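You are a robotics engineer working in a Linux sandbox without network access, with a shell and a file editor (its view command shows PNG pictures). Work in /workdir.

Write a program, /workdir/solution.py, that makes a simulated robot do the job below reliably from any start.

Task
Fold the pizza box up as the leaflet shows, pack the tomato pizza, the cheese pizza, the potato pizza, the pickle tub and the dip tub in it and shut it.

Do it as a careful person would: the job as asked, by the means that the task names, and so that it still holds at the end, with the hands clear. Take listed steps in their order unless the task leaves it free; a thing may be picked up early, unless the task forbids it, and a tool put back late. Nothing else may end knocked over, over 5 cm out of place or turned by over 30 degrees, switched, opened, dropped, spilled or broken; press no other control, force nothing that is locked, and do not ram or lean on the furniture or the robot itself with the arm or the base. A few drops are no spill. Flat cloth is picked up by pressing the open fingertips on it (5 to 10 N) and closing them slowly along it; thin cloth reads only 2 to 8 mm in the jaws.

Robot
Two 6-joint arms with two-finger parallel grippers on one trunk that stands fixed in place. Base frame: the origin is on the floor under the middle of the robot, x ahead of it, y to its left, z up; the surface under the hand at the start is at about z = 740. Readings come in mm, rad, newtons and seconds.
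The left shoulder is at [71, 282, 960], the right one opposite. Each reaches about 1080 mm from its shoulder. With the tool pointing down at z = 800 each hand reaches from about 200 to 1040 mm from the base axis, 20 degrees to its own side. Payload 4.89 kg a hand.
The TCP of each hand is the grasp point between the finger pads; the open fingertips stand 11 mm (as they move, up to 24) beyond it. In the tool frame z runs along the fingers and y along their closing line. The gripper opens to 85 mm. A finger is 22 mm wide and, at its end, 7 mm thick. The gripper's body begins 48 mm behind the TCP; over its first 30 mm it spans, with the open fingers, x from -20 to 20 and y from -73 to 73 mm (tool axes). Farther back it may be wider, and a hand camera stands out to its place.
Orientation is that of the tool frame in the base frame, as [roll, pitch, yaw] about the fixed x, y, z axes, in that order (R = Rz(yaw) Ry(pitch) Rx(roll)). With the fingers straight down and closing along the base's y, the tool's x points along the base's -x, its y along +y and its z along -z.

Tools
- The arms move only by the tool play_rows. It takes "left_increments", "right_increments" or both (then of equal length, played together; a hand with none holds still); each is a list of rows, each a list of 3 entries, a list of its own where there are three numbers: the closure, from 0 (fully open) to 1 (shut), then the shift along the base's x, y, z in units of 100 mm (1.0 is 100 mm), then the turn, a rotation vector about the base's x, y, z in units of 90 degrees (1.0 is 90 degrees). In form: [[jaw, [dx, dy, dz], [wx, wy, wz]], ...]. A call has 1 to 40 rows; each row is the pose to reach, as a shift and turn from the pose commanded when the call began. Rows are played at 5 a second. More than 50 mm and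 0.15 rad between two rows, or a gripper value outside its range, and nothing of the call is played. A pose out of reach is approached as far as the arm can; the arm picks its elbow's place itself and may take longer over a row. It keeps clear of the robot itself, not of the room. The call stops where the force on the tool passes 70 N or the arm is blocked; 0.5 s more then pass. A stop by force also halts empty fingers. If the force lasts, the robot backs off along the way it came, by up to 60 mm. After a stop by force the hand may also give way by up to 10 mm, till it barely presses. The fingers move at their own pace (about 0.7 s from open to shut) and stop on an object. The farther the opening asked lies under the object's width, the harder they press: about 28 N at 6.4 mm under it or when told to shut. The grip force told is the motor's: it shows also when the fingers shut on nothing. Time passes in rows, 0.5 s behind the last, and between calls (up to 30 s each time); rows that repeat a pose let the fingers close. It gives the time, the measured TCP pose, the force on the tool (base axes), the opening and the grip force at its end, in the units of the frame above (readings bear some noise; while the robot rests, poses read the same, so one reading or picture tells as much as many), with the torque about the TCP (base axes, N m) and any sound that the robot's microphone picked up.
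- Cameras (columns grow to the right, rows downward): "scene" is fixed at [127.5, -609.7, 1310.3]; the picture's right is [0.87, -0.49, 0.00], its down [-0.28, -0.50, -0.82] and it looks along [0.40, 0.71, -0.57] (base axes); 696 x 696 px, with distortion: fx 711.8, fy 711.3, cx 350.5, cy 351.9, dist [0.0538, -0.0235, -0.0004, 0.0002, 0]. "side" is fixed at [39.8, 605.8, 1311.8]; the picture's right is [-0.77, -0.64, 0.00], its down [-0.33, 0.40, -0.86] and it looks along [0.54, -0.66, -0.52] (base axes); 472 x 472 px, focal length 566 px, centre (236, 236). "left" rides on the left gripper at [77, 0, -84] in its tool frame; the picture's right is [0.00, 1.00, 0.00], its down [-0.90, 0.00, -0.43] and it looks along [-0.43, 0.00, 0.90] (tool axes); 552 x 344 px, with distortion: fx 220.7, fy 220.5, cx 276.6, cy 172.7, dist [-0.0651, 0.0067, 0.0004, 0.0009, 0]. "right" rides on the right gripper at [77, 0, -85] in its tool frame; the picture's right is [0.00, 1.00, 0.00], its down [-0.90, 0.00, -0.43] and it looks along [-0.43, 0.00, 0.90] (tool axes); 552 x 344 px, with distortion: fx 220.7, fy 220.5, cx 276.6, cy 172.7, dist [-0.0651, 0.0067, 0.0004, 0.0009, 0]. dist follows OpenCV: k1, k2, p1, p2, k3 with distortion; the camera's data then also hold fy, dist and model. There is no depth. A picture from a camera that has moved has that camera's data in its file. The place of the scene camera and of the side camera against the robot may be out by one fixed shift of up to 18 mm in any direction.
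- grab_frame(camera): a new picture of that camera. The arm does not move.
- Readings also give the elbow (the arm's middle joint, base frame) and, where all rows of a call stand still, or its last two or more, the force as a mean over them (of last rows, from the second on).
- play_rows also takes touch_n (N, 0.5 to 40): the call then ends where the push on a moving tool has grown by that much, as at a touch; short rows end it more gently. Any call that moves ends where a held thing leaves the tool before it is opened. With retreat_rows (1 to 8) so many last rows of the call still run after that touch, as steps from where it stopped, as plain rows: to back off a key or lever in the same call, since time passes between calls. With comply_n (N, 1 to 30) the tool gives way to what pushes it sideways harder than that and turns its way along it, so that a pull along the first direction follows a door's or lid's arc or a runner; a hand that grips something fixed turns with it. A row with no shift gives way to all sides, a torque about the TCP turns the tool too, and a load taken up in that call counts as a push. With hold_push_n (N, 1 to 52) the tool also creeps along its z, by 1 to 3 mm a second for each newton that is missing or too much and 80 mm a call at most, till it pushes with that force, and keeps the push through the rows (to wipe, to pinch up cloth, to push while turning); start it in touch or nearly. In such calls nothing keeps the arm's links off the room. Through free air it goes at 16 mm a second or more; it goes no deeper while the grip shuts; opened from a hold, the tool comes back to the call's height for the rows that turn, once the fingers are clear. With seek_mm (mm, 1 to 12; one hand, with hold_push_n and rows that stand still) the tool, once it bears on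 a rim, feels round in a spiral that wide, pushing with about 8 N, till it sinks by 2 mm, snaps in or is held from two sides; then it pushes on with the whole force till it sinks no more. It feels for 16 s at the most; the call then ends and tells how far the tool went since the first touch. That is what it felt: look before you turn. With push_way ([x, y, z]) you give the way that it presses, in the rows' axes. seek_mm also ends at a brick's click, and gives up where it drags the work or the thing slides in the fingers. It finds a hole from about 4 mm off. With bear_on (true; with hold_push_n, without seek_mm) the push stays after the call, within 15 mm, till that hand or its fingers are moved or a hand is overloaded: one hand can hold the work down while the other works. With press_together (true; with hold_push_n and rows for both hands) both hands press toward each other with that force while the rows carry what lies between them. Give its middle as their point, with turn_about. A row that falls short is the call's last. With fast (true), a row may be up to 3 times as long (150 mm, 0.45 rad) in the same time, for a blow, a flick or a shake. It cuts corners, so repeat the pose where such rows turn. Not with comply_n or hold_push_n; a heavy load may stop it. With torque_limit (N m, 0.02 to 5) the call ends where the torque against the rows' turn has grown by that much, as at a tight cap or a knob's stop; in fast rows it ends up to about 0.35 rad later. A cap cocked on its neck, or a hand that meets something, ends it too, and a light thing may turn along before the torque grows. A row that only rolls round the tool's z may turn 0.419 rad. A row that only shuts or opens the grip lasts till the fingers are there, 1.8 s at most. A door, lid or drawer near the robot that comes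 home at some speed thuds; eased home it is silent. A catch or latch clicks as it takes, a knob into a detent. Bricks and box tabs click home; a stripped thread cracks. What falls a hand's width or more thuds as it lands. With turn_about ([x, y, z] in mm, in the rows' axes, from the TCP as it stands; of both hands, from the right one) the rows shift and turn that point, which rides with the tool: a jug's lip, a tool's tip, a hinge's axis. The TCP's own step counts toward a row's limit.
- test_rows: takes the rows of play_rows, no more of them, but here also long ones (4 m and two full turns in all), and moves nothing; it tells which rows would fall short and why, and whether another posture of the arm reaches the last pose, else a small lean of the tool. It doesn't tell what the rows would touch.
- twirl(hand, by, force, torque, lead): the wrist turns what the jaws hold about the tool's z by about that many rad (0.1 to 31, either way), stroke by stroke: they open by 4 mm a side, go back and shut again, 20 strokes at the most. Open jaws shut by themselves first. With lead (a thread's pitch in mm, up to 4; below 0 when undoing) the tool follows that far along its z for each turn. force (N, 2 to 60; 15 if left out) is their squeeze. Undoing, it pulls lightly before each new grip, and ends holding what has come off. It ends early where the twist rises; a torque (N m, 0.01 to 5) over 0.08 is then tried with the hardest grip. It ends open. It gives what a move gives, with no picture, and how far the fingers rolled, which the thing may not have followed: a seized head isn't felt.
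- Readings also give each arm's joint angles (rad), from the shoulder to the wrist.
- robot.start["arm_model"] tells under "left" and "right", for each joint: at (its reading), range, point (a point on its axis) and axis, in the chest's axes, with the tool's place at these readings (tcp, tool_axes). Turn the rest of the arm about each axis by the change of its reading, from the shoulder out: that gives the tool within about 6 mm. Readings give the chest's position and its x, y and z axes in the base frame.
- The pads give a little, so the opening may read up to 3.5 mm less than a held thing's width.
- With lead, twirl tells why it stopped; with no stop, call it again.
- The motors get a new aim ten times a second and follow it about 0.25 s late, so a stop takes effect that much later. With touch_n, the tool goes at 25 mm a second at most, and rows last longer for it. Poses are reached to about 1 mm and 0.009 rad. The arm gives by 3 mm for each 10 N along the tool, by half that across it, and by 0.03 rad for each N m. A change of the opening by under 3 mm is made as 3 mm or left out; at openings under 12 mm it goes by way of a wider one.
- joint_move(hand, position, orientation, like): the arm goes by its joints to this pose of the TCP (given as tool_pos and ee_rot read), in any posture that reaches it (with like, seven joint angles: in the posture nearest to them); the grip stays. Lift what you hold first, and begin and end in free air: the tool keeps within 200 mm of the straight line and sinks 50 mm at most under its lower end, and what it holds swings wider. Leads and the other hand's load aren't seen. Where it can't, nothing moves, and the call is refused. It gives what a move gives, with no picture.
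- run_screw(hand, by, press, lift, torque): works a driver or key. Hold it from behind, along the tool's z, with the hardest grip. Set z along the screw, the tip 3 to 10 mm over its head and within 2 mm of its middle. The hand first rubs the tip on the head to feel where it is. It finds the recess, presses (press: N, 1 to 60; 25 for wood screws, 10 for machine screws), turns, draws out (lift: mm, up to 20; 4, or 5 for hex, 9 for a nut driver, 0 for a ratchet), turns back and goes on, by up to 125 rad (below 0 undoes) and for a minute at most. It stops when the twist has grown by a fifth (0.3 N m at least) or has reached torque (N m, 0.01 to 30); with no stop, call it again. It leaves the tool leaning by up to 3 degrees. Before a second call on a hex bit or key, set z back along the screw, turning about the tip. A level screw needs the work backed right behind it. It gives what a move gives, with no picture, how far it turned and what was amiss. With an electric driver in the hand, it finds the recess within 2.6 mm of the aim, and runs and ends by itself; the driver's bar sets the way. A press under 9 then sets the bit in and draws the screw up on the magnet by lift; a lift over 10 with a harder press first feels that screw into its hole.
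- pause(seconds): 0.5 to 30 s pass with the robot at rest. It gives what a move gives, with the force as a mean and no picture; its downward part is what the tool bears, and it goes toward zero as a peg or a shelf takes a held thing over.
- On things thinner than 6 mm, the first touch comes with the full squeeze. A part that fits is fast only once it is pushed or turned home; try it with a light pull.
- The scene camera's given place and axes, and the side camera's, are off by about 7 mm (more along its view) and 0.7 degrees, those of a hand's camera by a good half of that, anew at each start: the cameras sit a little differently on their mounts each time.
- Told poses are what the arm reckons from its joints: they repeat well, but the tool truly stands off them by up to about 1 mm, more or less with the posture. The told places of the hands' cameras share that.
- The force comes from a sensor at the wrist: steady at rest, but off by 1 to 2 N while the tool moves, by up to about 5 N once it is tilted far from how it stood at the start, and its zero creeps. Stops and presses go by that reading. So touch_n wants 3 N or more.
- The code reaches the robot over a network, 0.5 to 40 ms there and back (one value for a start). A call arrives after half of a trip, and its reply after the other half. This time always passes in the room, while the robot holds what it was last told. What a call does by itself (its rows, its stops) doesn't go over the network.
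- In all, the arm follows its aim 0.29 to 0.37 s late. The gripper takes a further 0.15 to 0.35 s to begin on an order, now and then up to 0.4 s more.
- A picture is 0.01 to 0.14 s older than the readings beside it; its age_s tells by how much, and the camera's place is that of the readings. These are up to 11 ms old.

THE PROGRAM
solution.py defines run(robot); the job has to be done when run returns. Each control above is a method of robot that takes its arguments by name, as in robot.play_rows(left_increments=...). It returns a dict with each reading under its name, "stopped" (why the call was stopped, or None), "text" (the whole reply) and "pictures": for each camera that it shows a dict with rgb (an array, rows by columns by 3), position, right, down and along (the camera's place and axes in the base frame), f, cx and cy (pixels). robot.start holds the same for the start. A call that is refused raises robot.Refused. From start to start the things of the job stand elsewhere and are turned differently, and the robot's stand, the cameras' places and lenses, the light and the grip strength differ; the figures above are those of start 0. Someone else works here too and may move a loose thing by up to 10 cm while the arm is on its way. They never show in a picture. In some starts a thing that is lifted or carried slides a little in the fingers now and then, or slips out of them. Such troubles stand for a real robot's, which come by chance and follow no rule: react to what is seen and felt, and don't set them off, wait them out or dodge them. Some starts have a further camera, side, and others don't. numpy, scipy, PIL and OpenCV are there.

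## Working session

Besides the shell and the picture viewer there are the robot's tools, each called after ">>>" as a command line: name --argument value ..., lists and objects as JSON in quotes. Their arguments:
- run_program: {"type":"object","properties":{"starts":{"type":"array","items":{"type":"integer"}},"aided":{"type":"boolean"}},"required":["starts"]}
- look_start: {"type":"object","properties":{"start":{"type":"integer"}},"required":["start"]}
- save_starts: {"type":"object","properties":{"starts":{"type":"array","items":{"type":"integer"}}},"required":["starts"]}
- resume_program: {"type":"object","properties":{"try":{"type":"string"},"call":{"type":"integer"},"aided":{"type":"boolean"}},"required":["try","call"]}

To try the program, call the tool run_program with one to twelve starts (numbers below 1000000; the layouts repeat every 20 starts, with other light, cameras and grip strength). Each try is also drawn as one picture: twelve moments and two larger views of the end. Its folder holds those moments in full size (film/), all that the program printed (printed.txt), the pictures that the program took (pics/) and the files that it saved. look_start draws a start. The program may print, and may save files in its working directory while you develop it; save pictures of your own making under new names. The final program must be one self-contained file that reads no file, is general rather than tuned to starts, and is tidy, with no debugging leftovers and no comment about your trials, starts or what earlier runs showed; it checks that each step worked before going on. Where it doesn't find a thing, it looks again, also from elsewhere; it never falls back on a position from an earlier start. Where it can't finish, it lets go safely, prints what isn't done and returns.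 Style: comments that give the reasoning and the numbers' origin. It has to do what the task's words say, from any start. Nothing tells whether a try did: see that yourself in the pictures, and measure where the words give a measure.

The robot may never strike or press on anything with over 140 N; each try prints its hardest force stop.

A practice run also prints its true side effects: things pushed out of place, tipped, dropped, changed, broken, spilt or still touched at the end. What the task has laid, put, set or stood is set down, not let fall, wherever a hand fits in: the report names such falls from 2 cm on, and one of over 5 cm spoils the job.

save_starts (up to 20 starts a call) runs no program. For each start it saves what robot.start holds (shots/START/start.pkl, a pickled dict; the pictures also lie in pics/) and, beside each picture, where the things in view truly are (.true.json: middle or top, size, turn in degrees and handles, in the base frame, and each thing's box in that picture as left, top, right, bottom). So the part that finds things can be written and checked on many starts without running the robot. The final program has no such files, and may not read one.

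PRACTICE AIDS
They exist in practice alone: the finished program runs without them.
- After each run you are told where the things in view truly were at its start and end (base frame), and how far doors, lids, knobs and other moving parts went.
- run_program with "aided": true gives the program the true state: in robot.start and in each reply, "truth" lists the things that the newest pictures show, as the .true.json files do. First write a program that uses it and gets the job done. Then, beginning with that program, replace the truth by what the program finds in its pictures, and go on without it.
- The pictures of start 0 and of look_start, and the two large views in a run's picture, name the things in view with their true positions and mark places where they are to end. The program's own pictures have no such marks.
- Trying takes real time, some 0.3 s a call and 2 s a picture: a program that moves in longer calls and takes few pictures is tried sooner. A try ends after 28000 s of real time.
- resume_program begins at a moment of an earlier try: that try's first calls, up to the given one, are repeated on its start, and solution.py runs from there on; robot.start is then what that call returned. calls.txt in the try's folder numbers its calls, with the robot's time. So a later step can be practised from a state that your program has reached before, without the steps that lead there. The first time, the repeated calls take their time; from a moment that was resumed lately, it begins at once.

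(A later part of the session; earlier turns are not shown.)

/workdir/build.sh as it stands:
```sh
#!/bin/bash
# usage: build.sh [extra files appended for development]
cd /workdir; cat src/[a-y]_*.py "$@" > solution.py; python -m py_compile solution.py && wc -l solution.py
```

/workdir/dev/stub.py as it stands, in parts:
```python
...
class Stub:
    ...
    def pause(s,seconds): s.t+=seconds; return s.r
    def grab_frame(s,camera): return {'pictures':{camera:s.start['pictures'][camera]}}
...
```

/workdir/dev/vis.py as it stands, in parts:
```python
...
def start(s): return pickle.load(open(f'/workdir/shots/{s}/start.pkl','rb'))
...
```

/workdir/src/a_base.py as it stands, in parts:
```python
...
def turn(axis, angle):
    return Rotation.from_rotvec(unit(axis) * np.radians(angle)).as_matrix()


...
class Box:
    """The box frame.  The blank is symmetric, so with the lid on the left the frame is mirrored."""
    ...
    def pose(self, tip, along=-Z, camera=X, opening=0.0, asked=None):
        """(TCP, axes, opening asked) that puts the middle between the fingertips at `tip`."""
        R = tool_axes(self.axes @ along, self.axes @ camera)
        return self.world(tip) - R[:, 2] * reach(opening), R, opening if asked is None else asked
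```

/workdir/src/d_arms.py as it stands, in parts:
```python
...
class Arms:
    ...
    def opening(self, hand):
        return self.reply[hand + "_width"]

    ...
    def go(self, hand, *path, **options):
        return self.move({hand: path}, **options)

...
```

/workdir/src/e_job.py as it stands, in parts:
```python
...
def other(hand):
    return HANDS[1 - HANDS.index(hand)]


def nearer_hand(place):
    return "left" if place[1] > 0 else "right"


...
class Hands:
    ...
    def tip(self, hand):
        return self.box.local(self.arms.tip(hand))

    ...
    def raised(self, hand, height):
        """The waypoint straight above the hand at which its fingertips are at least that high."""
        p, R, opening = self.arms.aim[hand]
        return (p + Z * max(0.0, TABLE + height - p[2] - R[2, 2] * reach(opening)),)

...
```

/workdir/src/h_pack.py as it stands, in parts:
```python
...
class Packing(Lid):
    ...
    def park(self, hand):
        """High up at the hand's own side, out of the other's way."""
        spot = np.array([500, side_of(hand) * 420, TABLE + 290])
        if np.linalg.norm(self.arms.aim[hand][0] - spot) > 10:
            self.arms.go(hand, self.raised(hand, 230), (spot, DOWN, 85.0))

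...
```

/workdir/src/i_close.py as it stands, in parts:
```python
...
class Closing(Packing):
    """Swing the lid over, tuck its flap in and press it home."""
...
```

>>> run_program --starts '[107,124,112,108]' --aided true

```text
start 107: the program ran to its end; ended at 506 s after 406 calls; force stops 0; side effects: none; picture: runs/088_start107/film.png
truly, at the start (base frame, mm): pizza box middle [486.0, 135.0, 741.0], turned -156.0 degrees; tomato pizza middle [719.0, 156.0, 750.0], turned 158.0 degrees; pizza box inside top [487.0, 133.0, 743.0], turned -156.0 degrees; cheese pizza middle [759.0, 45.0, 750.0], turned 160.0 degrees; potato pizza middle [760.0, -153.0, 750.0], turned 118.0 degrees; pickle tub middle [747.0, 258.0, 750.0], turned -144.0 degrees; dip tub middle [684.0, -278.0, 750.0], turned 135.0 degrees; pizza box right lid wing middle [486.0, -117.0, 741.0], turned to 0.0 degrees (shut 90.0, open 0.0); small croquette middle [520.0, -365.0, 759.0], turned -90.0 degrees; pizza box lid flap middle [620.0, -171.0, 741.0], turned to 0.0 degrees (shut 90.0, open 0.0); pizza box left front ear middle [540.0, 287.0, 741.0], turned to -0.0 degrees (shut 90.0, open 0.0); chicken bite middle [442.0, -360.0, 758.0], turned -90.0 degrees; pizza box lid middle [577.0, -73.0, 741.0], turned to 0.0 degrees (shut 90.0, open 0.0); pizza box left side middle [588.0, 180.0, 741.0], turned to 0.0 degrees (shut 90.0, open 0.0); chicken bite middle [442.0, -427.0, 758.0], turned -90.0 degrees; cheese potato price card middle [832.0, 518.0, 781.0], turned -90.0 degrees
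truly, at the end (base frame, mm): pizza box middle [486.0, 135.0, 741.0], turned -156.0 degrees; tomato pizza middle [719.0, 156.0, 750.0], turned 158.0 degrees; pizza box inside top [487.0, 133.0, 743.0], turned -156.0 degrees; cheese pizza middle [760.0, 44.0, 750.0], turned 166.0 degrees; potato pizza middle [761.0, -153.0, 750.0], turned 124.0 degrees; pickle tub middle [747.0, 258.0, 750.0], turned -144.0 degrees; dip tub middle [684.0, -278.0, 750.0], turned 135.0 degrees; leaflet middle [925.0, 16.0, 873.0], turned -92.0 degrees; pizza box left lid wing middle [671.0, -36.0, 741.0], turned to 0.0 degrees (shut 90.0, open 0.0); pizza box left back ear middle [634.0, 74.0, 741.0], turned to 0.0 degrees (shut 90.0, open 0.0); glazed rib middle [520.0, -465.0, 758.0], turned -90.0 degrees; small croquette middle [520.0, -365.0, 759.0], turned -90.0 degrees; chicken bite middle [442.0, -427.0, 758.0], turned -90.0 degrees; chicken bite middle [442.0, -360.0, 758.0], turned -90.0 degrees; chicken bite middle [442.0, -494.0, 758.0], turned -90.0 degrees; steel food tray middle [482.0, -460.0, 746.0], turned -90.0 degrees
truly, parts that move: pizza box right lid wing turns from 90 (shut) to 0 (open) degrees: 0 at the start, 0 to 0 on the way, 0 at the end; pizza box lid flap turns from 90 (shut) to 0 (open) degrees: 0 at the start, 0 to 0 on the way, 0 at the end; pizza box left front ear turns from 90 (shut) to 0 (open) degrees: -0 at the start, -0 to -0 on the way, -0 at the end; pizza box lid turns from 90 (shut) to 0 (open) degrees: 0 at the start, 0 to 0 on the way, 0 at the end; pizza box left side turns from 90 (shut) to 0 (open) degrees: 0 at the start, 0 to 0 on the way, 0 at the end; pizza box inner wall turns from 90 (shut) to 0 (open) degrees: 0 at the start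, 0 to 0 on the way, 0 at the end; pizza box wall top turns from 90 (shut) to 0 (open) degrees: -0 at the start, -0 to -0 on the way, -0 at the end; pizza box front wall turns from 90 (shut) to 0 (open) degrees: -0 at the start, -0 to -0 on the way, -0 at the end

start 124: the program ran to its end; ended at 498 s after 406 calls; force stops 0; side effects: pz potato broken; picture: runs/088_start124/film.png
truly, at the start (base frame, mm): pizza box middle [573.0, 74.0, 741.0], turned -179.0 degrees; tomato pizza middle [774.0, 33.0, 750.0], turned 125.0 degrees; pizza box inside top [573.0, 72.0, 743.0], turned -179.0 degrees; cheese pizza middle [790.0, -258.0, 750.0], turned 56.0 degrees; potato pizza middle [772.0, 156.0, 750.0], turned 110.0 degrees; pickle tub middle [729.0, 255.0, 750.0], turned -178.0 degrees; dip tub middle [765.0, -143.0, 750.0], turned 103.0 degrees; pizza box right lid wing middle [477.0, -159.0, 741.0], turned to 0.0 degrees (shut 90.0, open 0.0); pizza box inner wall middle [569.0, 245.0, 741.0], turned to 0.0 degrees (shut 90.0, open 0.0); pizza box lid flap middle [581.0, -260.0, 741.0], turned to 0.0 degrees (shut 90.0, open 0.0); pizza box wall top middle [569.0, 218.0, 741.0], turned to -0.0 degrees (shut 90.0, open 0.0); pizza box lid middle [578.0, -154.0, 741.0], turned to 0.0 degrees (shut 90.0, open 0.0); pizza box front wall middle [570.0, 190.0, 741.0], turned to -0.0 degrees (shut 90.0, open 0.0); pizza box left front ear middle [681.0, 194.0, 741.0], turned to -0.0 degrees (shut 90.0, open 0.0); small croquette middle [520.0, -365.0, 759.0], turned -90.0 degrees; chicken bite middle [442.0, -360.0, 758.0], turned -90.0 degrees
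truly, at the end (base frame, mm): pizza box middle [573.0, 74.0, 741.0], turned -179.0 degrees; tomato pizza middle [774.0, 33.0, 750.0], turned 125.0 degrees; pizza box inside top [573.0, 72.0, 743.0], turned -179.0 degrees; cheese pizza middle [789.0, -258.0, 750.0], turned 56.0 degrees; potato pizza middle [773.0, 157.0, 750.0], turned 105.0 degrees; pickle tub middle [729.0, 255.0, 750.0], turned -178.0 degrees; dip tub middle [765.0, -143.0, 750.0], turned 103.0 degrees; pizza box left lid wing middle [679.0, -154.0, 741.0], turned to 0.0 degrees (shut 90.0, open 0.0); pizza box lid flap middle [581.0, -260.0, 741.0], turned to 0.0 degrees (shut 90.0, open 0.0); round tub lid middle [719.0, -470.0, 745.0], turned -90.0 degrees; pizza box lid middle [578.0, -154.0, 741.0], turned to 0.0 degrees (shut 90.0, open 0.0); pizza box inner wall middle [569.0, 245.0, 741.0], turned to 0.0 degrees (shut 90.0, open 0.0); pizza box left back ear middle [687.0, -39.0, 741.0], turned to 0.0 degrees (shut 90.0, open 0.0); potato rack middle [652.0, 575.0, 765.0], turned -90.0 degrees; sauce tub middle [632.0, -470.0, 755.0], turned -90.0 degrees; pizza box wall top middle [569.0, 218.0, 741.0], turned to -0.0 degrees (shut 90.0, open 0.0)
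truly, parts that move: pizza box right lid wing turns from 90 (shut) to 0 (open) degrees: 0 at the start, 0 to 0 on the way, 0 at the end; pizza box inner wall turns from 90 (shut) to 0 (open) degrees: 0 at the start, 0 to 0 on the way, 0 at the end; pizza box lid flap turns from 90 (shut) to 0 (open) degrees: 0 at the start, 0 to 0 on the way, 0 at the end; pizza box wall top turns from 90 (shut) to 0 (open) degrees: -0 at the start, -0 to -0 on the way, -0 at the end; pizza box lid turns from 90 (shut) to 0 (open) degrees: 0 at the start, 0 to 0 on the way, 0 at the end; pizza box front wall turns from 90 (shut) to 0 (open) degrees: -0 at the start, -0 to -0 on the way, -0 at the end; pizza box left front ear turns from 90 (shut) to 0 (open) degrees: -0 at the start, -0 to -0 on the way, -0 at the end; pizza box left side turns from 90 (shut) to 0 (open) degrees: 0 at the start, 0 to 0 on the way, 0 at the end

start 112: the program ran to its end; ended at 484 s after 405 calls; force stops 0; side effects: none; picture: runs/088_start112/film.png
truly, at the start (base frame, mm): pizza box middle [580.0, 45.0, 741.0], turned 167.0 degrees; tomato pizza middle [831.0, 68.0, 750.0], turned -3.0 degrees; pizza box inside top [580.0, 43.0, 743.0], turned 167.0 degrees; cheese pizza middle [799.0, -14.0, 750.0], turned 168.0 degrees; potato pizza middle [813.0, -101.0, 750.0], turned -160.0 degrees; pickle tub middle [802.0, 155.0, 750.0], turned 168.0 degrees; dip tub middle [725.0, -242.0, 750.0], turned -124.0 degrees; pizza box left lid wing middle [625.0, -203.0, 741.0], turned to 0.0 degrees (shut 90.0, open 0.0); pizza box right front ear middle [500.0, 185.0, 741.0], turned to -0.0 degrees (shut 90.0, open 0.0); pizza box lid middle [527.0, -176.0, 741.0],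 turned to 0.0 degrees (shut 90.0, open 0.0); pizza box left back ear middle [661.0, -94.0, 741.0], turned to 0.0 degrees (shut 90.0, open 0.0); pizza box wall top middle [614.0, 185.0, 741.0], turned to -0.0 degrees (shut 90.0, open 0.0); pizza box front wall middle [607.0, 158.0, 741.0], turned to -0.0 degrees (shut 90.0, open 0.0); pizza box inner wall middle [620.0, 212.0, 741.0], turned to 0.0 degrees (shut 90.0, open 0.0); pizza box lid flap middle [502.0, -280.0, 741.0], turned to 0.0 degrees (shut 90.0, open 0.0); pizza box right side middle [472.0, 71.0, 741.0], turned to 0.0 degrees (shut 90.0, open 0.0)
truly, at the end (base frame, mm): pizza box middle [580.0, 45.0, 741.0], turned 167.0 degrees; tomato pizza middle [831.0, 68.0, 750.0], turned -3.0 degrees; pizza box inside top [580.0, 43.0, 743.0], turned 167.0 degrees; cheese pizza middle [800.0, -11.0, 750.0], turned 169.0 degrees; potato pizza middle [811.0, -100.0, 750.0], turned -163.0 degrees; pickle tub middle [802.0, 155.0, 750.0], turned 168.0 degrees; dip tub middle [725.0, -242.0, 750.0], turned -124.0 degrees; leaflet middle [979.0, -38.0, 873.0], turned -90.0 degrees; pizza box left side middle [688.0, 19.0, 741.0], turned to 0.0 degrees (shut 90.0, open 0.0); pizza box left back ear middle [661.0, -94.0, 741.0], turned to 0.0 degrees (shut 90.0, open 0.0); pizza box left front ear middle [716.0, 133.0, 741.0], turned to -0.0 degrees (shut 90.0, open 0.0); pizza box back wall middle [553.0, -68.0, 741.0], turned to -0.0 degrees (shut 90.0, open 0.0); potato rack middle [702.0, 525.0, 765.0], turned -90.0 degrees; pizza box front wall middle [607.0, 158.0, 741.0], turned to -0.0 degrees (shut 90.0, open 0.0); pizza box left lid wing middle [625.0, -203.0, 741.0], turned to 0.0 degrees (shut 90.0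, open 0.0); pizza box wall top middle [614.0, 185.0, 741.0], turned to -0.0 degrees (shut 90.0, open 0.0)
truly, parts that move: pizza box left lid wing turns from 90 (shut) to 0 (open) degrees: 0 at the start, 0 to 0 on the way, 0 at the end; pizza box right front ear turns from 90 (shut) to 0 (open) degrees: -0 at the start, -0 to -0 on the way, -0 at the end; pizza box lid turns from 90 (shut) to 0 (open) degrees: 0 at the start, 0 to 0 on the way, 0 at the end; pizza box left back ear turns from 90 (shut) to 0 (open) degrees: 0 at the start, 0 to 0 on the way, 0 at the end; pizza box wall top turns from 90 (shut) to 0 (open) degrees: -0 at the start, -0 to -0 on the way, -0 at the end; pizza box front wall turns from 90 (shut) to 0 (open) degrees: -0 at the start, -0 to -0 on the way, -0 at the end; pizza box inner wall turns from 90 (shut) to 0 (open) degrees: 0 at the start, 0 to 0 on the way, 0 at the end; pizza box lid flap turns from 90 (shut) to 0 (open) degrees: 0 at the start, 0 to 0 on the way, 0 at the end

start 108: the program ran to its end; ended at 487 s after 406 calls; force stops 0; side effects: none; picture: runs/088_start108/film.png
truly, at the start (base frame, mm): pizza box middle [503.0, 153.0, 741.0], turned 175.0 degrees; tomato pizza middle [727.0, 132.0, 750.0], turned -112.0 degrees; pizza box inside top [503.0, 151.0, 743.0], turned 175.0 degrees; cheese pizza middle [672.0, 30.0, 750.0], turned 130.0 degrees; potato pizza middle [696.0, -85.0, 750.0], turned 173.0 degrees; pickle tub middle [732.0, 279.0, 750.0], turned 56.0 degrees; dip tub middle [702.0, -190.0, 750.0], turned 122.0 degrees; pizza box left front ear middle [624.0, 260.0, 741.0], turned to -0.0 degrees (shut 90.0, open 0.0); pizza box inner wall middle [518.0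, 324.0, 741.0], turned to 0.0 degrees (shut 90.0, open 0.0); pizza box wall top middle [516.0, 297.0, 741.0], turned to -0.0 degrees (shut 90.0, open 0.0); pizza box front wall middle [513.0, 269.0, 741.0], turned to -0.0 degrees (shut 90.0, open 0.0); pizza box lid flap middle [474.0, -179.0, 741.0], turned to 0.0 degrees (shut 90.0, open 0.0); pizza box left lid wing middle [584.0, -85.0, 741.0], turned to 0.0 degrees (shut 90.0, open 0.0); pizza box lid middle [483.0, -73.0, 741.0], turned to 0.0 degrees (shut 90.0, open 0.0); cheese potato price card middle [782.0, 518.0, 781.0], turned -90.0 degrees; pizza box left side middle [614.0, 143.0, 741.0], turned to 0.0 degrees (shut 90.0, open 0.0)
truly, at the end (base frame, mm): pizza box middle [503.0, 153.0, 741.0], turned 175.0 degrees; tomato pizza middle [727.0, 132.0, 750.0], turned -112.0 degrees; pizza box inside top [503.0, 151.0, 743.0], turned 175.0 degrees; cheese pizza middle [675.0, 32.0, 750.0], turned 124.0 degrees; potato pizza middle [695.0, -85.0, 750.0], turned 169.0 degrees; pickle tub middle [732.0, 279.0, 750.0], turned 56.0 degrees; dip tub middle [702.0, -190.0, 750.0], turned 122.0 degrees; pizza box left back ear middle [603.0, 28.0, 741.0], turned to 0.0 degrees (shut 90.0, open 0.0); leaflet middle [881.0, 30.0, 873.0], turned -90.0 degrees; pizza box left side middle [614.0, 143.0, 741.0], turned to 0.0 degrees (shut 90.0, open 0.0); glazed rib middle [470.0, -465.0, 758.0], turned -90.0 degrees; small croquette middle [470.0, -365.0, 759.0], turned -90.0 degrees; pizza box left lid wing middle [584.0, -85.0, 741.0], turned to 0.0 degrees (shut 90.0, open 0.0); sauce tub middle [582.0, -470.0, 755.0], turned -90.0 degrees; chicken bite middle [392.0, -427.0, 758.0], turned -90.0 degrees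; steel food tray middle [432.0, -460.0, 746.0], turned -90.0 degrees
truly, parts that move: pizza box left front ear turns from 90 (shut) to 0 (open) degrees: -0 at the start, -0 to -0 on the way, -0 at the end; pizza box inner wall turns from 90 (shut) to 0 (open) degrees: 0 at the start, 0 to 0 on the way, 0 at the end; pizza box wall top turns from 90 (shut) to 0 (open) degrees: -0 at the start, -0 to -0 on the way, -0 at the end; pizza box front wall turns from 90 (shut) to 0 (open) degrees: -0 at the start, -0 to -0 on the way, -0 at the end; pizza box lid flap turns from 90 (shut) to 0 (open) degrees: 0 at the start, 0 to 0 on the way, 0 at the end; pizza box left lid wing turns from 90 (shut) to 0 (open) degrees: 0 at the start, 0 to 0 on the way, 0 at the end; pizza box lid turns from 90 (shut) to 0 (open) degrees: 0 at the start, 0 to 0 on the way, 0 at the end; pizza box left side turns from 90 (shut) to 0 (open) degrees: 0 at the start, 0 to 0 on the way, 0 at the end
```

```bash
cd /workdir && for r in runs/088_*; do echo $r; cat $r/log.txt; done
```

```text
runs/088_start107
pot r 52.5: | 1.4s 53.2/2.8 > 52.8/1.6 | 1.3s 53.5/2.7 > 53.2/1.2 | 2.1s 54.2/3.2L > 53.2/0.8 | 2.0s 53.2/0.9L > 53.2/1.0 | 1.5s 52.1/3.0 > 51.4/2.0 | 1.5s 53.2/1.9 > 53.2/1.3 z12
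pot r 51.5: | 1.8s 52.8/4.8L > 51.4/2.5 | 1.4s 52.5/2.4 > 52.5/1.8 | 1.9s 53.2/5.1L > 52.8/1.6L | 1.5s 52.8/2.2 > 52.5/1.6 | 2.2s 52.8/1.6L > 52.8/1.2 | 2.3s 54.2/5.3L > 52.1/1.8 z12
pot r 50.5: | 1.3s 52.1/2.6 > 51.4/2.2 | 1.6s 49.7/4.0 > 49.7/3.3 | 1.5s 49.7/4.0 > 49.3/3.4 | 1.6s 50.0/3.7 > 49.7/2.4 | 2.1s 51.4/0.9L > 52.1/1.5 | 2.0s 49.3/4.2 > 49.3/3.0 z11
pot r 49.3: | 2.1s 50.8/7.2L > 49.7/2.6 | 2.3s 51.1/8.0L > 48.3/3.0 | 1.3s 48.3/4.7 > 47.9/3.2 | 2.2s 50.4/2.5L > 50.4/2.0 | 1.5s 48.3/3.5 > 47.9/3.5 | 2.0s 50.8/1.1L > 50.8/1.4 z13
che l 52.5: | 1.5s 52.1/2.7 > 52.1/2.1 | 1.3s 53.5/2.0 > 53.2/1.3 | 2.1s 53.9/0.9L > 53.9/0.9 | 2.0s 53.2/0.9L > 53.2/1.2 | 2.2s 53.2/0.5L > 53.2/1.2 | 1.9s 53.5/2.9L > 53.2/1.2 z12
che l 51.5: | 2.0s 52.5/1.2L > 52.5/1.6 | 2.0s 52.5/0.9L > 52.5/1.4 | 2.0s 54.9/1.1L > 51.4/1.8 | 2.1s 52.5/1.1L > 52.5/1.6 | 2.2s 52.1/1.9 > 52.1/2.0 | 1.5s 52.5/2.4 > 52.5/1.3 z11
che l 50.5: | 2.2s 51.1/5.6L > 51.4/1.8 | 1.3s 51.4/3.2 > 51.1/1.6 | 2.0s 51.4/2.4L > 51.4/1.6 | 2.0s 51.1/1.2L > 51.4/1.7 | 1.5s 49.7/3.8 > 49.3/2.8 | 2.2s 51.1/1.0L > 51.4/1.5 z12
che l 49.3: | 1.3s 50.8/2.9 > 50.4/2.1 | 2.2s 51.1/7.2L > 50.0/2.1 | 2.2s 50.8/1.7L > 50.8/1.7 | 2.1s 50.4/1.7L > 50.4/2.2 | 1.3s 50.8/2.7 > 50.4/2.1 | 1.5s 48.3/3.8 > 48.3/2.9 z11
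runs/088_start108
pot r 52.5: | 2.3s 54.7/4.1L > 53.1/0.9 | 2.0s 53.8/1.5L > 53.1/1.1 | 2.1s 53.1/0.5L > 53.8/0.8 | 1.8s 54.1/2.4L > 53.8/1.2 | 1.5s 52.8/2.5 > 52.5/1.8 | 2.2s 55.7/5.2L > 53.1/0.9 z12
pot r 51.5: | 2.2s 54.4/5.5L > 51.8/1.5 | 1.5s 52.8/2.1 > 52.5/0.8L | 2.3s 52.5/1.3L > 52.5/1.2 | 1.2s 52.5/2.0 > 51.8/1.1 | 1.2s 51.2/3.2 > 50.9/2.2 | 1.4s 52.5/2.0 > 52.5/1.6 z12
pot r 50.5: | 1.4s 49.6/3.0 > 49.6/3.0 | 2.0s 51.2/6.4L > 51.2/1.8 | 2.1s 51.8/1.6L > 51.5/1.5 | 1.5s 51.5/2.2 > 51.5/1.7 | 1.3s 51.2/1.9 > 51.2/1.4 | 1.6s 49.9/3.2 > 49.6/2.4 z11
pot r 49.3: | 1.4s 50.9/2.0 > 50.6/2.2 | 1.2s 50.9/2.3 > 50.6/2.1 | 1.4s 50.6/3.3 > 50.6/2.0 | 1.4s 50.6/2.8 > 50.6/2.3 | 1.7s 48.6/3.6 > 48.3/3.7 | 1.3s 50.9/3.2 > 50.6/2.3 z11
che l 52.5: | 1.5s 53.8/2.1 > 53.1/1.2 | 2.1s 54.4/4.2L > 52.8/1.6 | 1.2s 53.8/2.2 > 53.1/1.4 | 2.0s 54.4/5.9L > 53.8/1.0 | 1.4s 52.8/2.6 > 52.5/1.8 | 1.2s 51.8/19.5 > 53.8/0.9L z5
che l 51.5: | 2.1s 51.8/2.3 > 51.8/1.6 | 1.9s 52.5/2.3 > 51.8/1.8 | 2.1s 52.5/2.2 > 51.8/1.6 | 2.4s 53.8/5.8L > 51.5/1.8 | 2.3s 52.8/1.3L > 51.8/4.0L | 2.0s 54.4/0.1L > 51.5/2.1 z11
che l 50.5: | 2.2s 51.5/1.1L > 51.8/1.7 | 2.1s 51.2/2.9 > 51.2/2.0 | 2.0s 51.2/2.9 > 51.2/2.3 | 2.0s 51.5/2.5 > 51.2/1.9 | 1.5s 49.3/16.8 > 50.9/2.5L | 1.2s 51.5/2.7 > 51.2/1.9 z11
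che l 49.3: | 1.4s 50.9/3.4 > 50.6/2.0 | 2.1s 50.6/3.0 > 49.9/2.3 | 1.5s 47.4/17.9 > 50.6/4.9L | 2.1s 49.9/3.0 > 49.9/2.5 | 2.1s 49.9/2.7 > 49.9/2.4 | 1.5s 46.7/15.7 > 50.6/3.0L z0
runs/088_start112
pot r 52.5: | 1.4s 53.2/1.9 > 53.2/1.2 | 2.2s 62.3/0.4 > 53.2/1.3 | 1.3s 53.6/2.9 > 53.2/1.4 | 1.5s 53.6/1.4 > 53.6/1.2 | 1.5s 52.1/2.6 > 52.1/1.9 | 1.5s 53.2/1.8 > 53.2/1.2 z12
pot r 51.5: | 2.0s 52.1/2.4 > 52.1/2.0 | 1.5s 52.8/2.5 > 52.4/1.6 | 1.5s 50.7/3.3 > 50.4/2.6 | 1.3s 51.7/4.0 > 51.1/2.6 | 1.7s 52.8/2.2 > 52.8/1.9 | 1.5s 50.7/3.5 > 50.7/2.7 z11
pot r 50.5: | 2.4s 51.7/0.7L > 52.1/1.5 | 1.3s 52.1/2.2 > 51.7/1.7 | 1.3s 52.1/3.0 > 51.7/2.0 | 2.4s 52.1/1.2L > 52.1/1.6 | 1.3s 52.1/2.6 > 51.7/2.1 | 1.5s 51.7/2.4 > 51.7/1.9 z11
pot r 49.3: | 2.1s 50.4/5.6L > 50.7/2.4L | 1.3s 50.7/2.5 > 50.4/1.9 | 1.5s 50.4/2.8 > 50.4/1.9 | 1.3s 49.2/3.9 > 48.8/3.0 | 1.3s 50.7/2.7 > 50.4/2.0 | 1.5s 50.4/2.1 > 50.4/1.8 z11
che r 52.5: | 2.5s 54.7/4.7L > 53.2/1.4 | 1.5s 53.6/1.3 > 53.2/1.1 | 1.5s 52.1/2.0 > 52.1/1.2 | 1.5s 52.4/2.1 > 52.4/1.2 | 1.9s 53.6/2.0L > 52.8/1.1 | 1.3s 52.8/2.0 > 52.4/1.5 z12
che r 51.5: | 1.5s 51.1/3.2 > 51.1/1.7 | 2.4s 52.4/0.9 > 52.4/1.1 | 1.3s 51.1/1.9 > 50.7/2.0 | 1.3s 52.4/2.8 > 52.4/0.9 | 2.1s 52.4/1.6L > 52.1/1.1 | 1.9s 53.2/3.9L > 52.4/0.8 z11
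che r 50.5: | 2.0s 51.7/1.8L > 51.1/1.4 | 1.5s 50.0/2.4 > 49.6/2.2 | 1.5s 51.1/1.6 > 51.1/1.0 | 2.1s 52.4/3.5L > 51.1/1.5 | 2.0s 54.0/0.0L > 51.1/1.3 | 2.0s 51.7/2.0L > 51.1/1.4 z13
che r 49.3: | 1.5s 50.4/2.2 > 50.0/1.4 | 1.9s 50.0/0.6L > 50.4/1.1 | 1.5s 50.0/2.2 > 50.0/1.6 | 2.0s 49.6/1.8 > 49.6/1.6 | 1.5s 50.0/1.9 > 50.0/1.4 | 2.1s 50.0/1.2L > 50.0/1.8 z12
runs/088_start124
pot l 52.5: | 1.3s 53.1/2.0 > 53.1/1.6 | 1.5s 53.1/1.5 > 53.1/1.0 | 2.1s 53.1/1.5L > 53.1/1.3 | 1.5s 53.5/1.5 > 53.5/1.4 | 2.0s 53.1/1.0L > 53.1/1.2 | 2.2s 53.1/1.6 > 53.1/1.2 z12
pot l 51.5: | 2.7s 52.5/1.3 > 52.5/1.8 | 1.3s 52.8/1.8 > 52.5/1.7 | 2.0s 52.5/1.3 > 52.5/1.5 | 2.1s 47.5/16.8 > 52.1/1.0L | 1.3s 52.5/2.1 > 52.5/1.1 | 2.3s 52.1/1.0 > 52.1/1.2 z11
pot l 50.5: | 1.5s 51.5/2.5 > 51.2/1.6 | 2.2s 51.2/1.7 > 51.2/1.3 | 2.1s 51.2/1.7 > 51.2/1.5 | 2.4s 52.5/5.1L > 51.2/1.3 | 2.6s 52.1/3.0L > 51.2/1.3 | 2.1s 51.2/1.4L > 51.2/1.1 z12
pot l 49.3: | 2.2s 50.5/1.8 > 50.5/1.9 | 2.2s 50.8/1.1 > 49.5/1.9L | 1.3s 50.2/1.5 > 50.2/1.0 | 2.2s 52.5/0.2L > 50.2/1.1 | 2.3s 50.8/1.6L > 50.5/0.8 | 1.5s 50.2/1.6 > 49.5/1.1 z11
che r 52.5: | 1.5s 52.8/1.8 > 52.8/1.3 | 1.3s 52.8/1.3 > 52.8/1.4 | 1.3s 53.1/1.0 > 53.1/1.2 | 2.0s 52.8/0.8L > 52.8/1.1 | 1.4s 53.1/1.1 > 53.1/0.7 | 2.2s 53.1/1.0 > 52.8/0.8 z11
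che r 51.5: | 1.3s 52.5/1.5 > 52.5/1.3 | 2.0s 52.1/1.1L > 52.1/1.1 | 3.0s 51.5/0.6L > 52.1/1.0 | 1.3s 52.5/1.7 > 52.5/1.5 | 2.3s 53.5/7.3L > 52.1/1.5 | 2.5s 55.4/0.6 > 52.1/1.1L z4
che r 50.5: | 1.5s 51.5/1.9 > 51.5/3.9L | 1.3s 51.2/1.4 > 51.2/1.0 | 2.5s 52.8/5.8L > 51.2/1.0 | 2.3s 54.5/0.0L > 50.8/1.4 | 1.3s 51.2/1.7 > 51.2/1.3 | 2.6s 51.5/1.4L > 51.5/1.0 z11
che r 49.3: | 1.5s 50.2/2.0 > 50.2/1.6 | 2.7s 52.1/1.1L > 49.5/1.9 | 1.5s 50.2/2.1 > 50.2/1.8 | 1.3s 50.5/2.0 > 50.5/1.6 | 1.2s 49.5/2.8 > 49.5/2.1 | 1.5s 50.2/1.8 > 50.2/1.5 z12
```

```bash
cd /workdir; cat > dev/e_grip5.py <<'E'
def run(robot):
    j=Closing(robot); a=j.arms; out=open('log.txt','w',buffering=1)
    T={t['name']:t for t in robot.start['truth']}
    n='potato pizza'; g=51.5
    c=np.array(T[n]['centre'][:2]); h=nearer_hand(c); j.park(other(h))
    P=lambda z,w: Box(*c,180,mirror=False).pose((0,0,z),opening=58,asked=w)
    W=lambda w:(None,None,float(w))
    rd=lambda r=None: '%.1f/%.1f%s'%(a.opening(h),a.reply[h+'_grip_force'],'L' if r else '')
    a.go(h,j.raised(h,230),P(230,72),P(45,72),P(12,72)); a.go(h,P(5,72),step=8)
    styles={'air':[[72],[60]],'one':[[72],[g]],'85':[[85],[g]],'60':[[60],[g]],'ramp3':[[72],list(np.linspace(69,g,7))],
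            'ramp1':[[63],list(np.linspace(62,g,12))],'57':[[72],[57],[g]],'55':[[72],[55],[g]],'hold':[[72],[g]*9]}
    for name,calls in styles.items():
        line=name+':'
        for k in range(7):
            a.go(h,W(72 if name!='60' else 72))
            for ws in calls:
                if ws==[72]: continue
                t0=a.reply['t']; r=a.go(h,*map(W,ws))
            line+=' | %.1fs %s'%(a.reply['t']-t0,rd(r))
            a.pause(1); line+='>%.1f'%a.opening(h)
        print(line,file=out)
    a.go(h,W(72)); a.go(h,P(230,72))
E
./build.sh dev/e_grip5.py
```

```text
1881 solution.py
```

>>> run_program --starts '[124,107]' --aided true

```text
start 124: the program ran to its end; ended at 360 s after 229 calls; force stops 0; side effects: none; picture: runs/089_start124/film.png
truly, at the start (base frame, mm): pizza box middle [573.0, 74.0, 741.0], turned -179.0 degrees; tomato pizza middle [774.0, 33.0, 750.0], turned 125.0 degrees; pizza box inside top [573.0, 72.0, 743.0], turned -179.0 degrees; cheese pizza middle [790.0, -258.0, 750.0], turned 56.0 degrees; potato pizza middle [772.0, 156.0, 750.0], turned 110.0 degrees; pickle tub middle [729.0, 255.0, 750.0], turned -178.0 degrees; dip tub middle [765.0, -143.0, 750.0], turned 103.0 degrees; pizza box right lid wing middle [477.0, -159.0, 741.0], turned to 0.0 degrees (shut 90.0, open 0.0); pizza box inner wall middle [569.0, 245.0, 741.0], turned to 0.0 degrees (shut 90.0, open 0.0); pizza box lid flap middle [581.0, -260.0, 741.0], turned to 0.0 degrees (shut 90.0, open 0.0); pizza box wall top middle [569.0, 218.0, 741.0], turned to -0.0 degrees (shut 90.0, open 0.0); pizza box lid middle [578.0, -154.0, 741.0], turned to 0.0 degrees (shut 90.0, open 0.0); pizza box front wall middle [570.0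, 190.0, 741.0], turned to -0.0 degrees (shut 90.0, open 0.0); pizza box left front ear middle [681.0, 194.0, 741.0], turned to -0.0 degrees (shut 90.0, open 0.0); small croquette middle [520.0, -365.0, 759.0], turned -90.0 degrees; chicken bite middle [442.0, -360.0, 758.0], turned -90.0 degrees
truly, at the end (base frame, mm): pizza box middle [573.0, 74.0, 741.0], turned -179.0 degrees; tomato pizza middle [774.0, 33.0, 750.0], turned 125.0 degrees; pizza box inside top [573.0, 72.0, 743.0], turned -179.0 degrees; cheese pizza middle [790.0, -258.0, 750.0], turned 56.0 degrees; potato pizza middle [774.0, 157.0, 750.0], turned 107.0 degrees; pickle tub middle [729.0, 255.0, 750.0], turned -178.0 degrees; dip tub middle [765.0, -143.0, 750.0], turned 103.0 degrees; leaflet middle [931.0, 30.0, 873.0], turned -90.0 degrees; pizza box left front ear middle [681.0, 194.0, 741.0], turned to -0.0 degrees (shut 90.0, open 0.0); pizza box left side middle [684.0, 76.0, 741.0], turned to 0.0 degrees (shut 90.0, open 0.0); glazed rib middle [520.0, -465.0, 758.0], turned -90.0 degrees; small croquette middle [520.0, -365.0, 759.0], turned -90.0 degrees; chicken bite middle [442.0, -427.0, 758.0], turned -90.0 degrees; chicken bite middle [442.0, -360.0, 758.0], turned -90.0 degrees; chicken bite middle [442.0, -494.0, 758.0], turned -90.0 degrees; steel food tray middle [482.0, -460.0, 746.0], turned -90.0 degrees
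truly, parts that move: pizza box right lid wing turns from 90 (shut) to 0 (open) degrees: 0 at the start, 0 to 0 on the way, 0 at the end; pizza box inner wall turns from 90 (shut) to 0 (open) degrees: 0 at the start, 0 to 0 on the way, 0 at the end; pizza box lid flap turns from 90 (shut) to 0 (open) degrees: 0 at the start, 0 to 0 on the way, 0 at the end; pizza box wall top turns from 90 (shut) to 0 (open) degrees: -0 at the start, -0 to -0 on the way, -0 at the end; pizza box lid turns from 90 (shut) to 0 (open) degrees: 0 at the start, 0 to 0 on the way, 0 at the end; pizza box front wall turns from 90 (shut) to 0 (open) degrees: -0 at the start, -0 to -0 on the way, -0 at the end; pizza box left front ear turns from 90 (shut) to 0 (open) degrees: -0 at the start, -0 to -0 on the way, -0 at the end; pizza box left side turns from 90 (shut) to 0 (open) degrees: 0 at the start, 0 to 0 on the way, 0 at the end

start 107: the program ran to its end; ended at 375 s after 229 calls; force stops 0; side effects: none; picture: runs/089_start107/film.png
truly, at the start (base frame, mm): pizza box middle [486.0, 135.0, 741.0], turned -156.0 degrees; tomato pizza middle [719.0, 156.0, 750.0], turned 158.0 degrees; pizza box inside top [487.0, 133.0, 743.0], turned -156.0 degrees; cheese pizza middle [759.0, 45.0, 750.0], turned 160.0 degrees; potato pizza middle [760.0, -153.0, 750.0], turned 118.0 degrees; pickle tub middle [747.0, 258.0, 750.0], turned -144.0 degrees; dip tub middle [684.0, -278.0, 750.0], turned 135.0 degrees; pizza box right lid wing middle [486.0, -117.0, 741.0], turned to 0.0 degrees (shut 90.0, open 0.0); small croquette middle [520.0, -365.0, 759.0], turned -90.0 degrees; pizza box lid flap middle [620.0, -171.0, 741.0], turned to 0.0 degrees (shut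 90.0, open 0.0); pizza box left front ear middle [540.0, 287.0, 741.0], turned to -0.0 degrees (shut 90.0, open 0.0); chicken bite middle [442.0, -360.0, 758.0], turned -90.0 degrees; pizza box lid middle [577.0, -73.0, 741.0], turned to 0.0 degrees (shut 90.0, open 0.0); pizza box left side middle [588.0, 180.0, 741.0], turned to 0.0 degrees (shut 90.0, open 0.0); chicken bite middle [442.0, -427.0, 758.0], turned -90.0 degrees; cheese potato price card middle [832.0, 518.0, 781.0], turned -90.0 degrees
truly, at the end (base frame, mm): pizza box middle [486.0, 135.0, 741.0], turned -156.0 degrees; tomato pizza middle [719.0, 156.0, 750.0], turned 158.0 degrees; pizza box inside top [487.0, 133.0, 743.0], turned -156.0 degrees; cheese pizza middle [759.0, 45.0, 750.0], turned 160.0 degrees; potato pizza middle [763.0, -153.0, 750.0], turned 121.0 degrees; pickle tub middle [747.0, 258.0, 750.0], turned -144.0 degrees; dip tub middle [684.0, -278.0, 750.0], turned 135.0 degrees; pizza box lid flap middle [620.0, -171.0, 741.0], turned to 0.0 degrees (shut 90.0, open 0.0); leaflet middle [925.0, 16.0, 873.0], turned -92.0 degrees; pizza box left lid wing middle [671.0, -36.0, 741.0], turned to 0.0 degrees (shut 90.0, open 0.0); pizza box lid middle [577.0, -73.0, 741.0], turned to 0.0 degrees (shut 90.0, open 0.0); pizza box left front ear middle [540.0, 287.0, 741.0], turned to -0.0 degrees (shut 90.0, open 0.0); pizza box inner wall middle [417.0, 292.0, 741.0], turned to 0.0 degrees (shut 90.0, open 0.0); pizza box wall top middle [428.0, 267.0, 741.0], turned to -0.0 degrees (shut 90.0, open 0.0); pizza box front wall middle [439.0, 241.0, 741.0], turned to -0.0 degrees (shut 90.0, open 0.0); potato rack middle [652.0, 575.0, 765.0], turned -90.0 degrees
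truly, parts that move: pizza box right lid wing turns from 90 (shut) to 0 (open) degrees: 0 at the start, 0 to 0 on the way, 0 at the end; pizza box lid flap turns from 90 (shut) to 0 (open) degrees: 0 at the start, 0 to 0 on the way, 0 at the end; pizza box left front ear turns from 90 (shut) to 0 (open) degrees: -0 at the start, -0 to -0 on the way, -0 at the end; pizza box lid turns from 90 (shut) to 0 (open) degrees: 0 at the start, 0 to 0 on the way, 0 at the end; pizza box left side turns from 90 (shut) to 0 (open) degrees: 0 at the start, 0 to 0 on the way, 0 at the end; pizza box inner wall turns from 90 (shut) to 0 (open) degrees: 0 at the start, 0 to 0 on the way, 0 at the end; pizza box wall top turns from 90 (shut) to 0 (open) degrees: -0 at the start, -0 to -0 on the way, -0 at the end; pizza box front wall turns from 90 (shut) to 0 (open) degrees: -0 at the start, -0 to -0 on the way, -0 at the end
```

```bash
cd /workdir && for r in runs/089_*; do echo $r; cat $r/log.txt; done
```

```text
runs/089_start107
air: | 1.3s 60.5/0.1>60.5 | 1.3s 60.5/0.1>60.5 | 1.3s 60.5/0.1>60.5 | 1.1s 60.5/0.0>60.5 | 1.3s 60.5/0.1>60.5 | 1.5s 60.5/0.0>60.5 | 1.3s 59.8/0.0>59.8
one: | 1.3s 52.8/2.8>52.5 | 1.6s 50.8/3.2>50.8 | 1.5s 50.8/3.2>50.8 | 1.5s 52.5/2.6>52.5 | 2.5s 52.5/1.4L>52.8 | 1.5s 52.5/2.5>52.5 | 2.2s 52.5/1.4L>52.8
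85: | 1.5s 52.8/2.4>52.5 | 2.1s 52.5/0.9L>52.8 | 1.5s 52.5/2.4>52.5 | 2.3s 52.8/1.8L>52.8 | 1.7s 52.5/2.1>52.5 | 2.1s 53.2/4.6L>52.1 | 1.5s 52.8/2.5>52.5
60: | 1.3s 50.8/3.5>50.8 | 1.9s 52.5/1.6L>52.8 | 1.3s 52.5/2.1>52.5 | 1.8s 52.8/2.0L>52.8 | 1.3s 52.8/2.7>52.5 | 1.5s 50.8/3.5>50.8 | 1.6s 50.4/4.1>50.4
ramp3: | 2.7s 52.8/1.3L>52.5 | 3.0s 52.1/1.7>52.1 | 2.3s 50.8/3.9>50.4 | 3.0s 53.2/4.5L>52.5 | 2.9s 52.8/1.3L>52.8 | 2.3s 50.4/3.8>50.4 | 3.1s 52.5/1.2L>52.8
ramp1: | 3.1s 52.1/3.5>51.4 | 3.5s 51.4/2.3>51.4 | 4.0s 51.4/1.4>51.4 | 3.4s 52.5/2.0>52.5 | 3.3s 52.5/1.9>52.5 | 3.6s 54.2/5.1L>52.8 | 3.9s 52.1/2.0>52.1
57: | 1.3s 52.5/2.3>52.5 | 1.8s 60.9/0.0L>52.5 | 2.0s 52.5/0.6L>52.8 | 2.0s 55.6/8.6L>52.8 | 2.0s 51.1/1.9>51.1 | 1.8s 53.2/5.8L>52.8 | 2.0s 51.4/2.1>51.4
55: | 1.8s 52.5/1.5>52.5 | 1.8s 52.5/0.8L>52.8 | 1.7s 52.5/0.9L>52.5 | 1.1s 50.8/3.1>50.8 | 1.7s 52.5/1.2L>52.8 | 1.8s 52.5/1.7L>52.5 | 1.5s 51.1/3.3>50.8
hold: | 2.9s 52.5/2.6>52.5 | 3.1s 50.4/3.3>50.4 | 3.1s 50.4/3.2>50.4 | 2.3s 52.8/5.3L>52.5 | 3.1s 52.5/1.8>52.5 | 3.1s 50.4/3.7>50.4 | 2.2s 52.5/0.9L>52.8
runs/089_start124
air: | 1.3s 60.4/0.1>60.4 | 1.3s 60.4/0.1>60.4 | 1.3s 60.4/0.1>60.4 | 1.3s 60.4/0.0>60.4 | 1.3s 60.4/0.1>60.4 | 1.3s 60.4/0.2>60.4 | 1.3s 60.4/0.1>60.4
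one: | 1.3s 52.5/2.2>52.5 | 1.5s 52.8/1.2>52.8 | 1.3s 52.5/2.5>52.5 | 2.4s 52.5/1.7>52.5 | 2.1s 52.5/1.9L>52.5 | 2.1s 52.8/1.6>52.8 | 2.0s 52.8/1.8L>52.8
85: | 1.4s 52.5/2.2>52.5 | 1.5s 52.5/2.3>52.5 | 1.5s 52.8/2.7>52.1 | 2.2s 52.5/1.7>52.5 | 2.3s 52.8/1.6>52.8 | 1.5s 52.1/2.7>52.5 | 1.4s 52.5/2.0>52.5
60: | 2.9s 52.5/2.1>52.5 | 1.3s 52.8/2.1>52.5 | 1.3s 52.8/2.1>52.5 | 1.3s 52.8/1.6>52.8 | 1.3s 52.5/2.7>52.5 | 1.3s 52.8/1.2>52.5 | 1.2s 52.8/2.2>52.8
ramp3: | 2.0s 51.5/2.6>51.5 | 2.2s 51.5/2.7>51.5 | 2.3s 51.5/3.2>51.5 | 2.3s 51.5/2.8>51.5 | 2.9s 52.1/2.4>52.1 | 2.5s 52.1/2.1>52.5 | 2.5s 51.5/2.4>51.5
ramp1: | 3.1s 54.1/1.1L>54.5 | 5.3s 52.8/2.9L>54.1 | 3.7s 52.1/0.4L>52.1 | 3.8s 52.1/0.9>52.1 | 3.4s 51.2/1.9>51.5 | 3.5s 52.1/1.4>52.1 | 3.1s 52.1/1.2>52.1
57: | 1.3s 52.5/2.4>52.5 | 1.9s 54.5/4.7L>52.5 | 2.1s 51.5/0.5L>52.1 | 1.3s 52.1/1.0>52.1 | 1.1s 52.5/1.5>52.5 | 1.9s 51.5/0.7L>51.5 | 1.3s 52.1/0.9>52.1
55: | 1.3s 51.5/1.7>51.5 | 1.5s 51.5/1.4>51.5 | 1.6s 52.1/1.2>52.1 | 1.3s 51.5/1.6>51.5 | 1.5s 51.5/0.7>51.5 | 1.6s 52.1/1.0>52.1 | 1.1s 51.5/2.0>51.5
hold: | 2.9s 51.5/1.1>51.5 | 2.9s 52.1/1.3>52.1 | 2.8s 52.5/0.3>52.5 | 2.9s 52.1/1.2>52.1 | 3.1s 52.5/0.6>52.5 | 1.9s 52.1/0.6L>52.1 | 3.1s 52.1/1.4>52.1
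```

```bash
cd /workdir; cat runs/08[46]_*/log.txt runs/07[24]_*/log.txt | grep -oE "w(4[0-9]|5[0-9]|6[0-9]|7[0-9]|8[0-9])\.[0-9]/0\.[0-9]" | grep -vE "w5[0-2]" | cut -d/ -f2 | sort | uniq -c | tr '\n' ' '; echo; grep -hE "move_load.*(w49|w4[01])\.[0-9]/0" runs/0[678]*/log.txt | sed -E 's/.*\] w/w/' | cut -c1-16 | tr '\n' ' '
cat > dev/e_grip6.py <<'E'
def run(robot):
    j=Closing(robot); a=j.arms; out=open('log.txt','w',buffering=1)
    T={t['name']:t for t in robot.start['truth']}
    for n in ('potato pizza','cheese pizza','tomato pizza'):
        c=np.array(T[n]['centre'][:2]); h=nearer_hand(c); j.park(other(h))
        P=lambda z,w,x=0,yaw=180: Box(*c,180,mirror=False).pose((x,0,z),camera=turn(Z,yaw-180)@X,opening=58,asked=w)
        tr=lambda: {t['name']:t for t in robot.grab_frame(camera=h)['truth']}.get(n)
        a.go(h,j.raised(h,230),P(230,72),P(45,72)); line='%s %s'%(n[:3],h[0])
        for g in (54.5,53.5,52.5,51.5):
            c=np.array(tr()['centre'][:2]); a.go(h,P(12,72),P(5,72),step=8); r=a.go(h,(None,None,g)); a.pause(2); F=[]
            for p,st in ((P(17,g),6),(P(72,g),28),(P(72,g,0,250),28),(P(22,g),28),(P(72,g),28),(P(22,g),28)):
                a.go(h,p,step=st); F.append(a.reply[h+'_grip_force'])
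            t=tr(); line+=' | %.1f: %.1f/%.1f(%.1f..%.1f) dz%.0f t%s'%(g,a.opening(h),np.mean(F),min(F),max(F),t['centre'][2]-750-(a.tip(h)[2]-745),t.get('tilt'))
            a.go(h,P(7,g),step=6); a.go(h,(None,None,72.)); a.go(h,P(45,72))
        print(line,file=out); a.go(h,P(230,72))
E
./build.sh dev/e_grip6.py
```

```text
   2069 0.0    2085 0.1     266 0.2      16 0.3       5 0.4       2 0.5       2 0.6       1 0.7       2 0.8       1 0.9 
w49.6/0.0  lost  w49.9/0.9   w40.6/0.0  lost  w40.5/0.1  lost  w49.2/0.0  lost  w49.1/0.1   w49.6/0.1  lost  w49.1/0.2   w49.7/0.9   w49.7/0.8   w49.1/0.2  lost  w49.1/0.0   w49.3/0.0  lost  w40.8/0.0  lost  w40.5/0.1  lost  1874 solution.py
```

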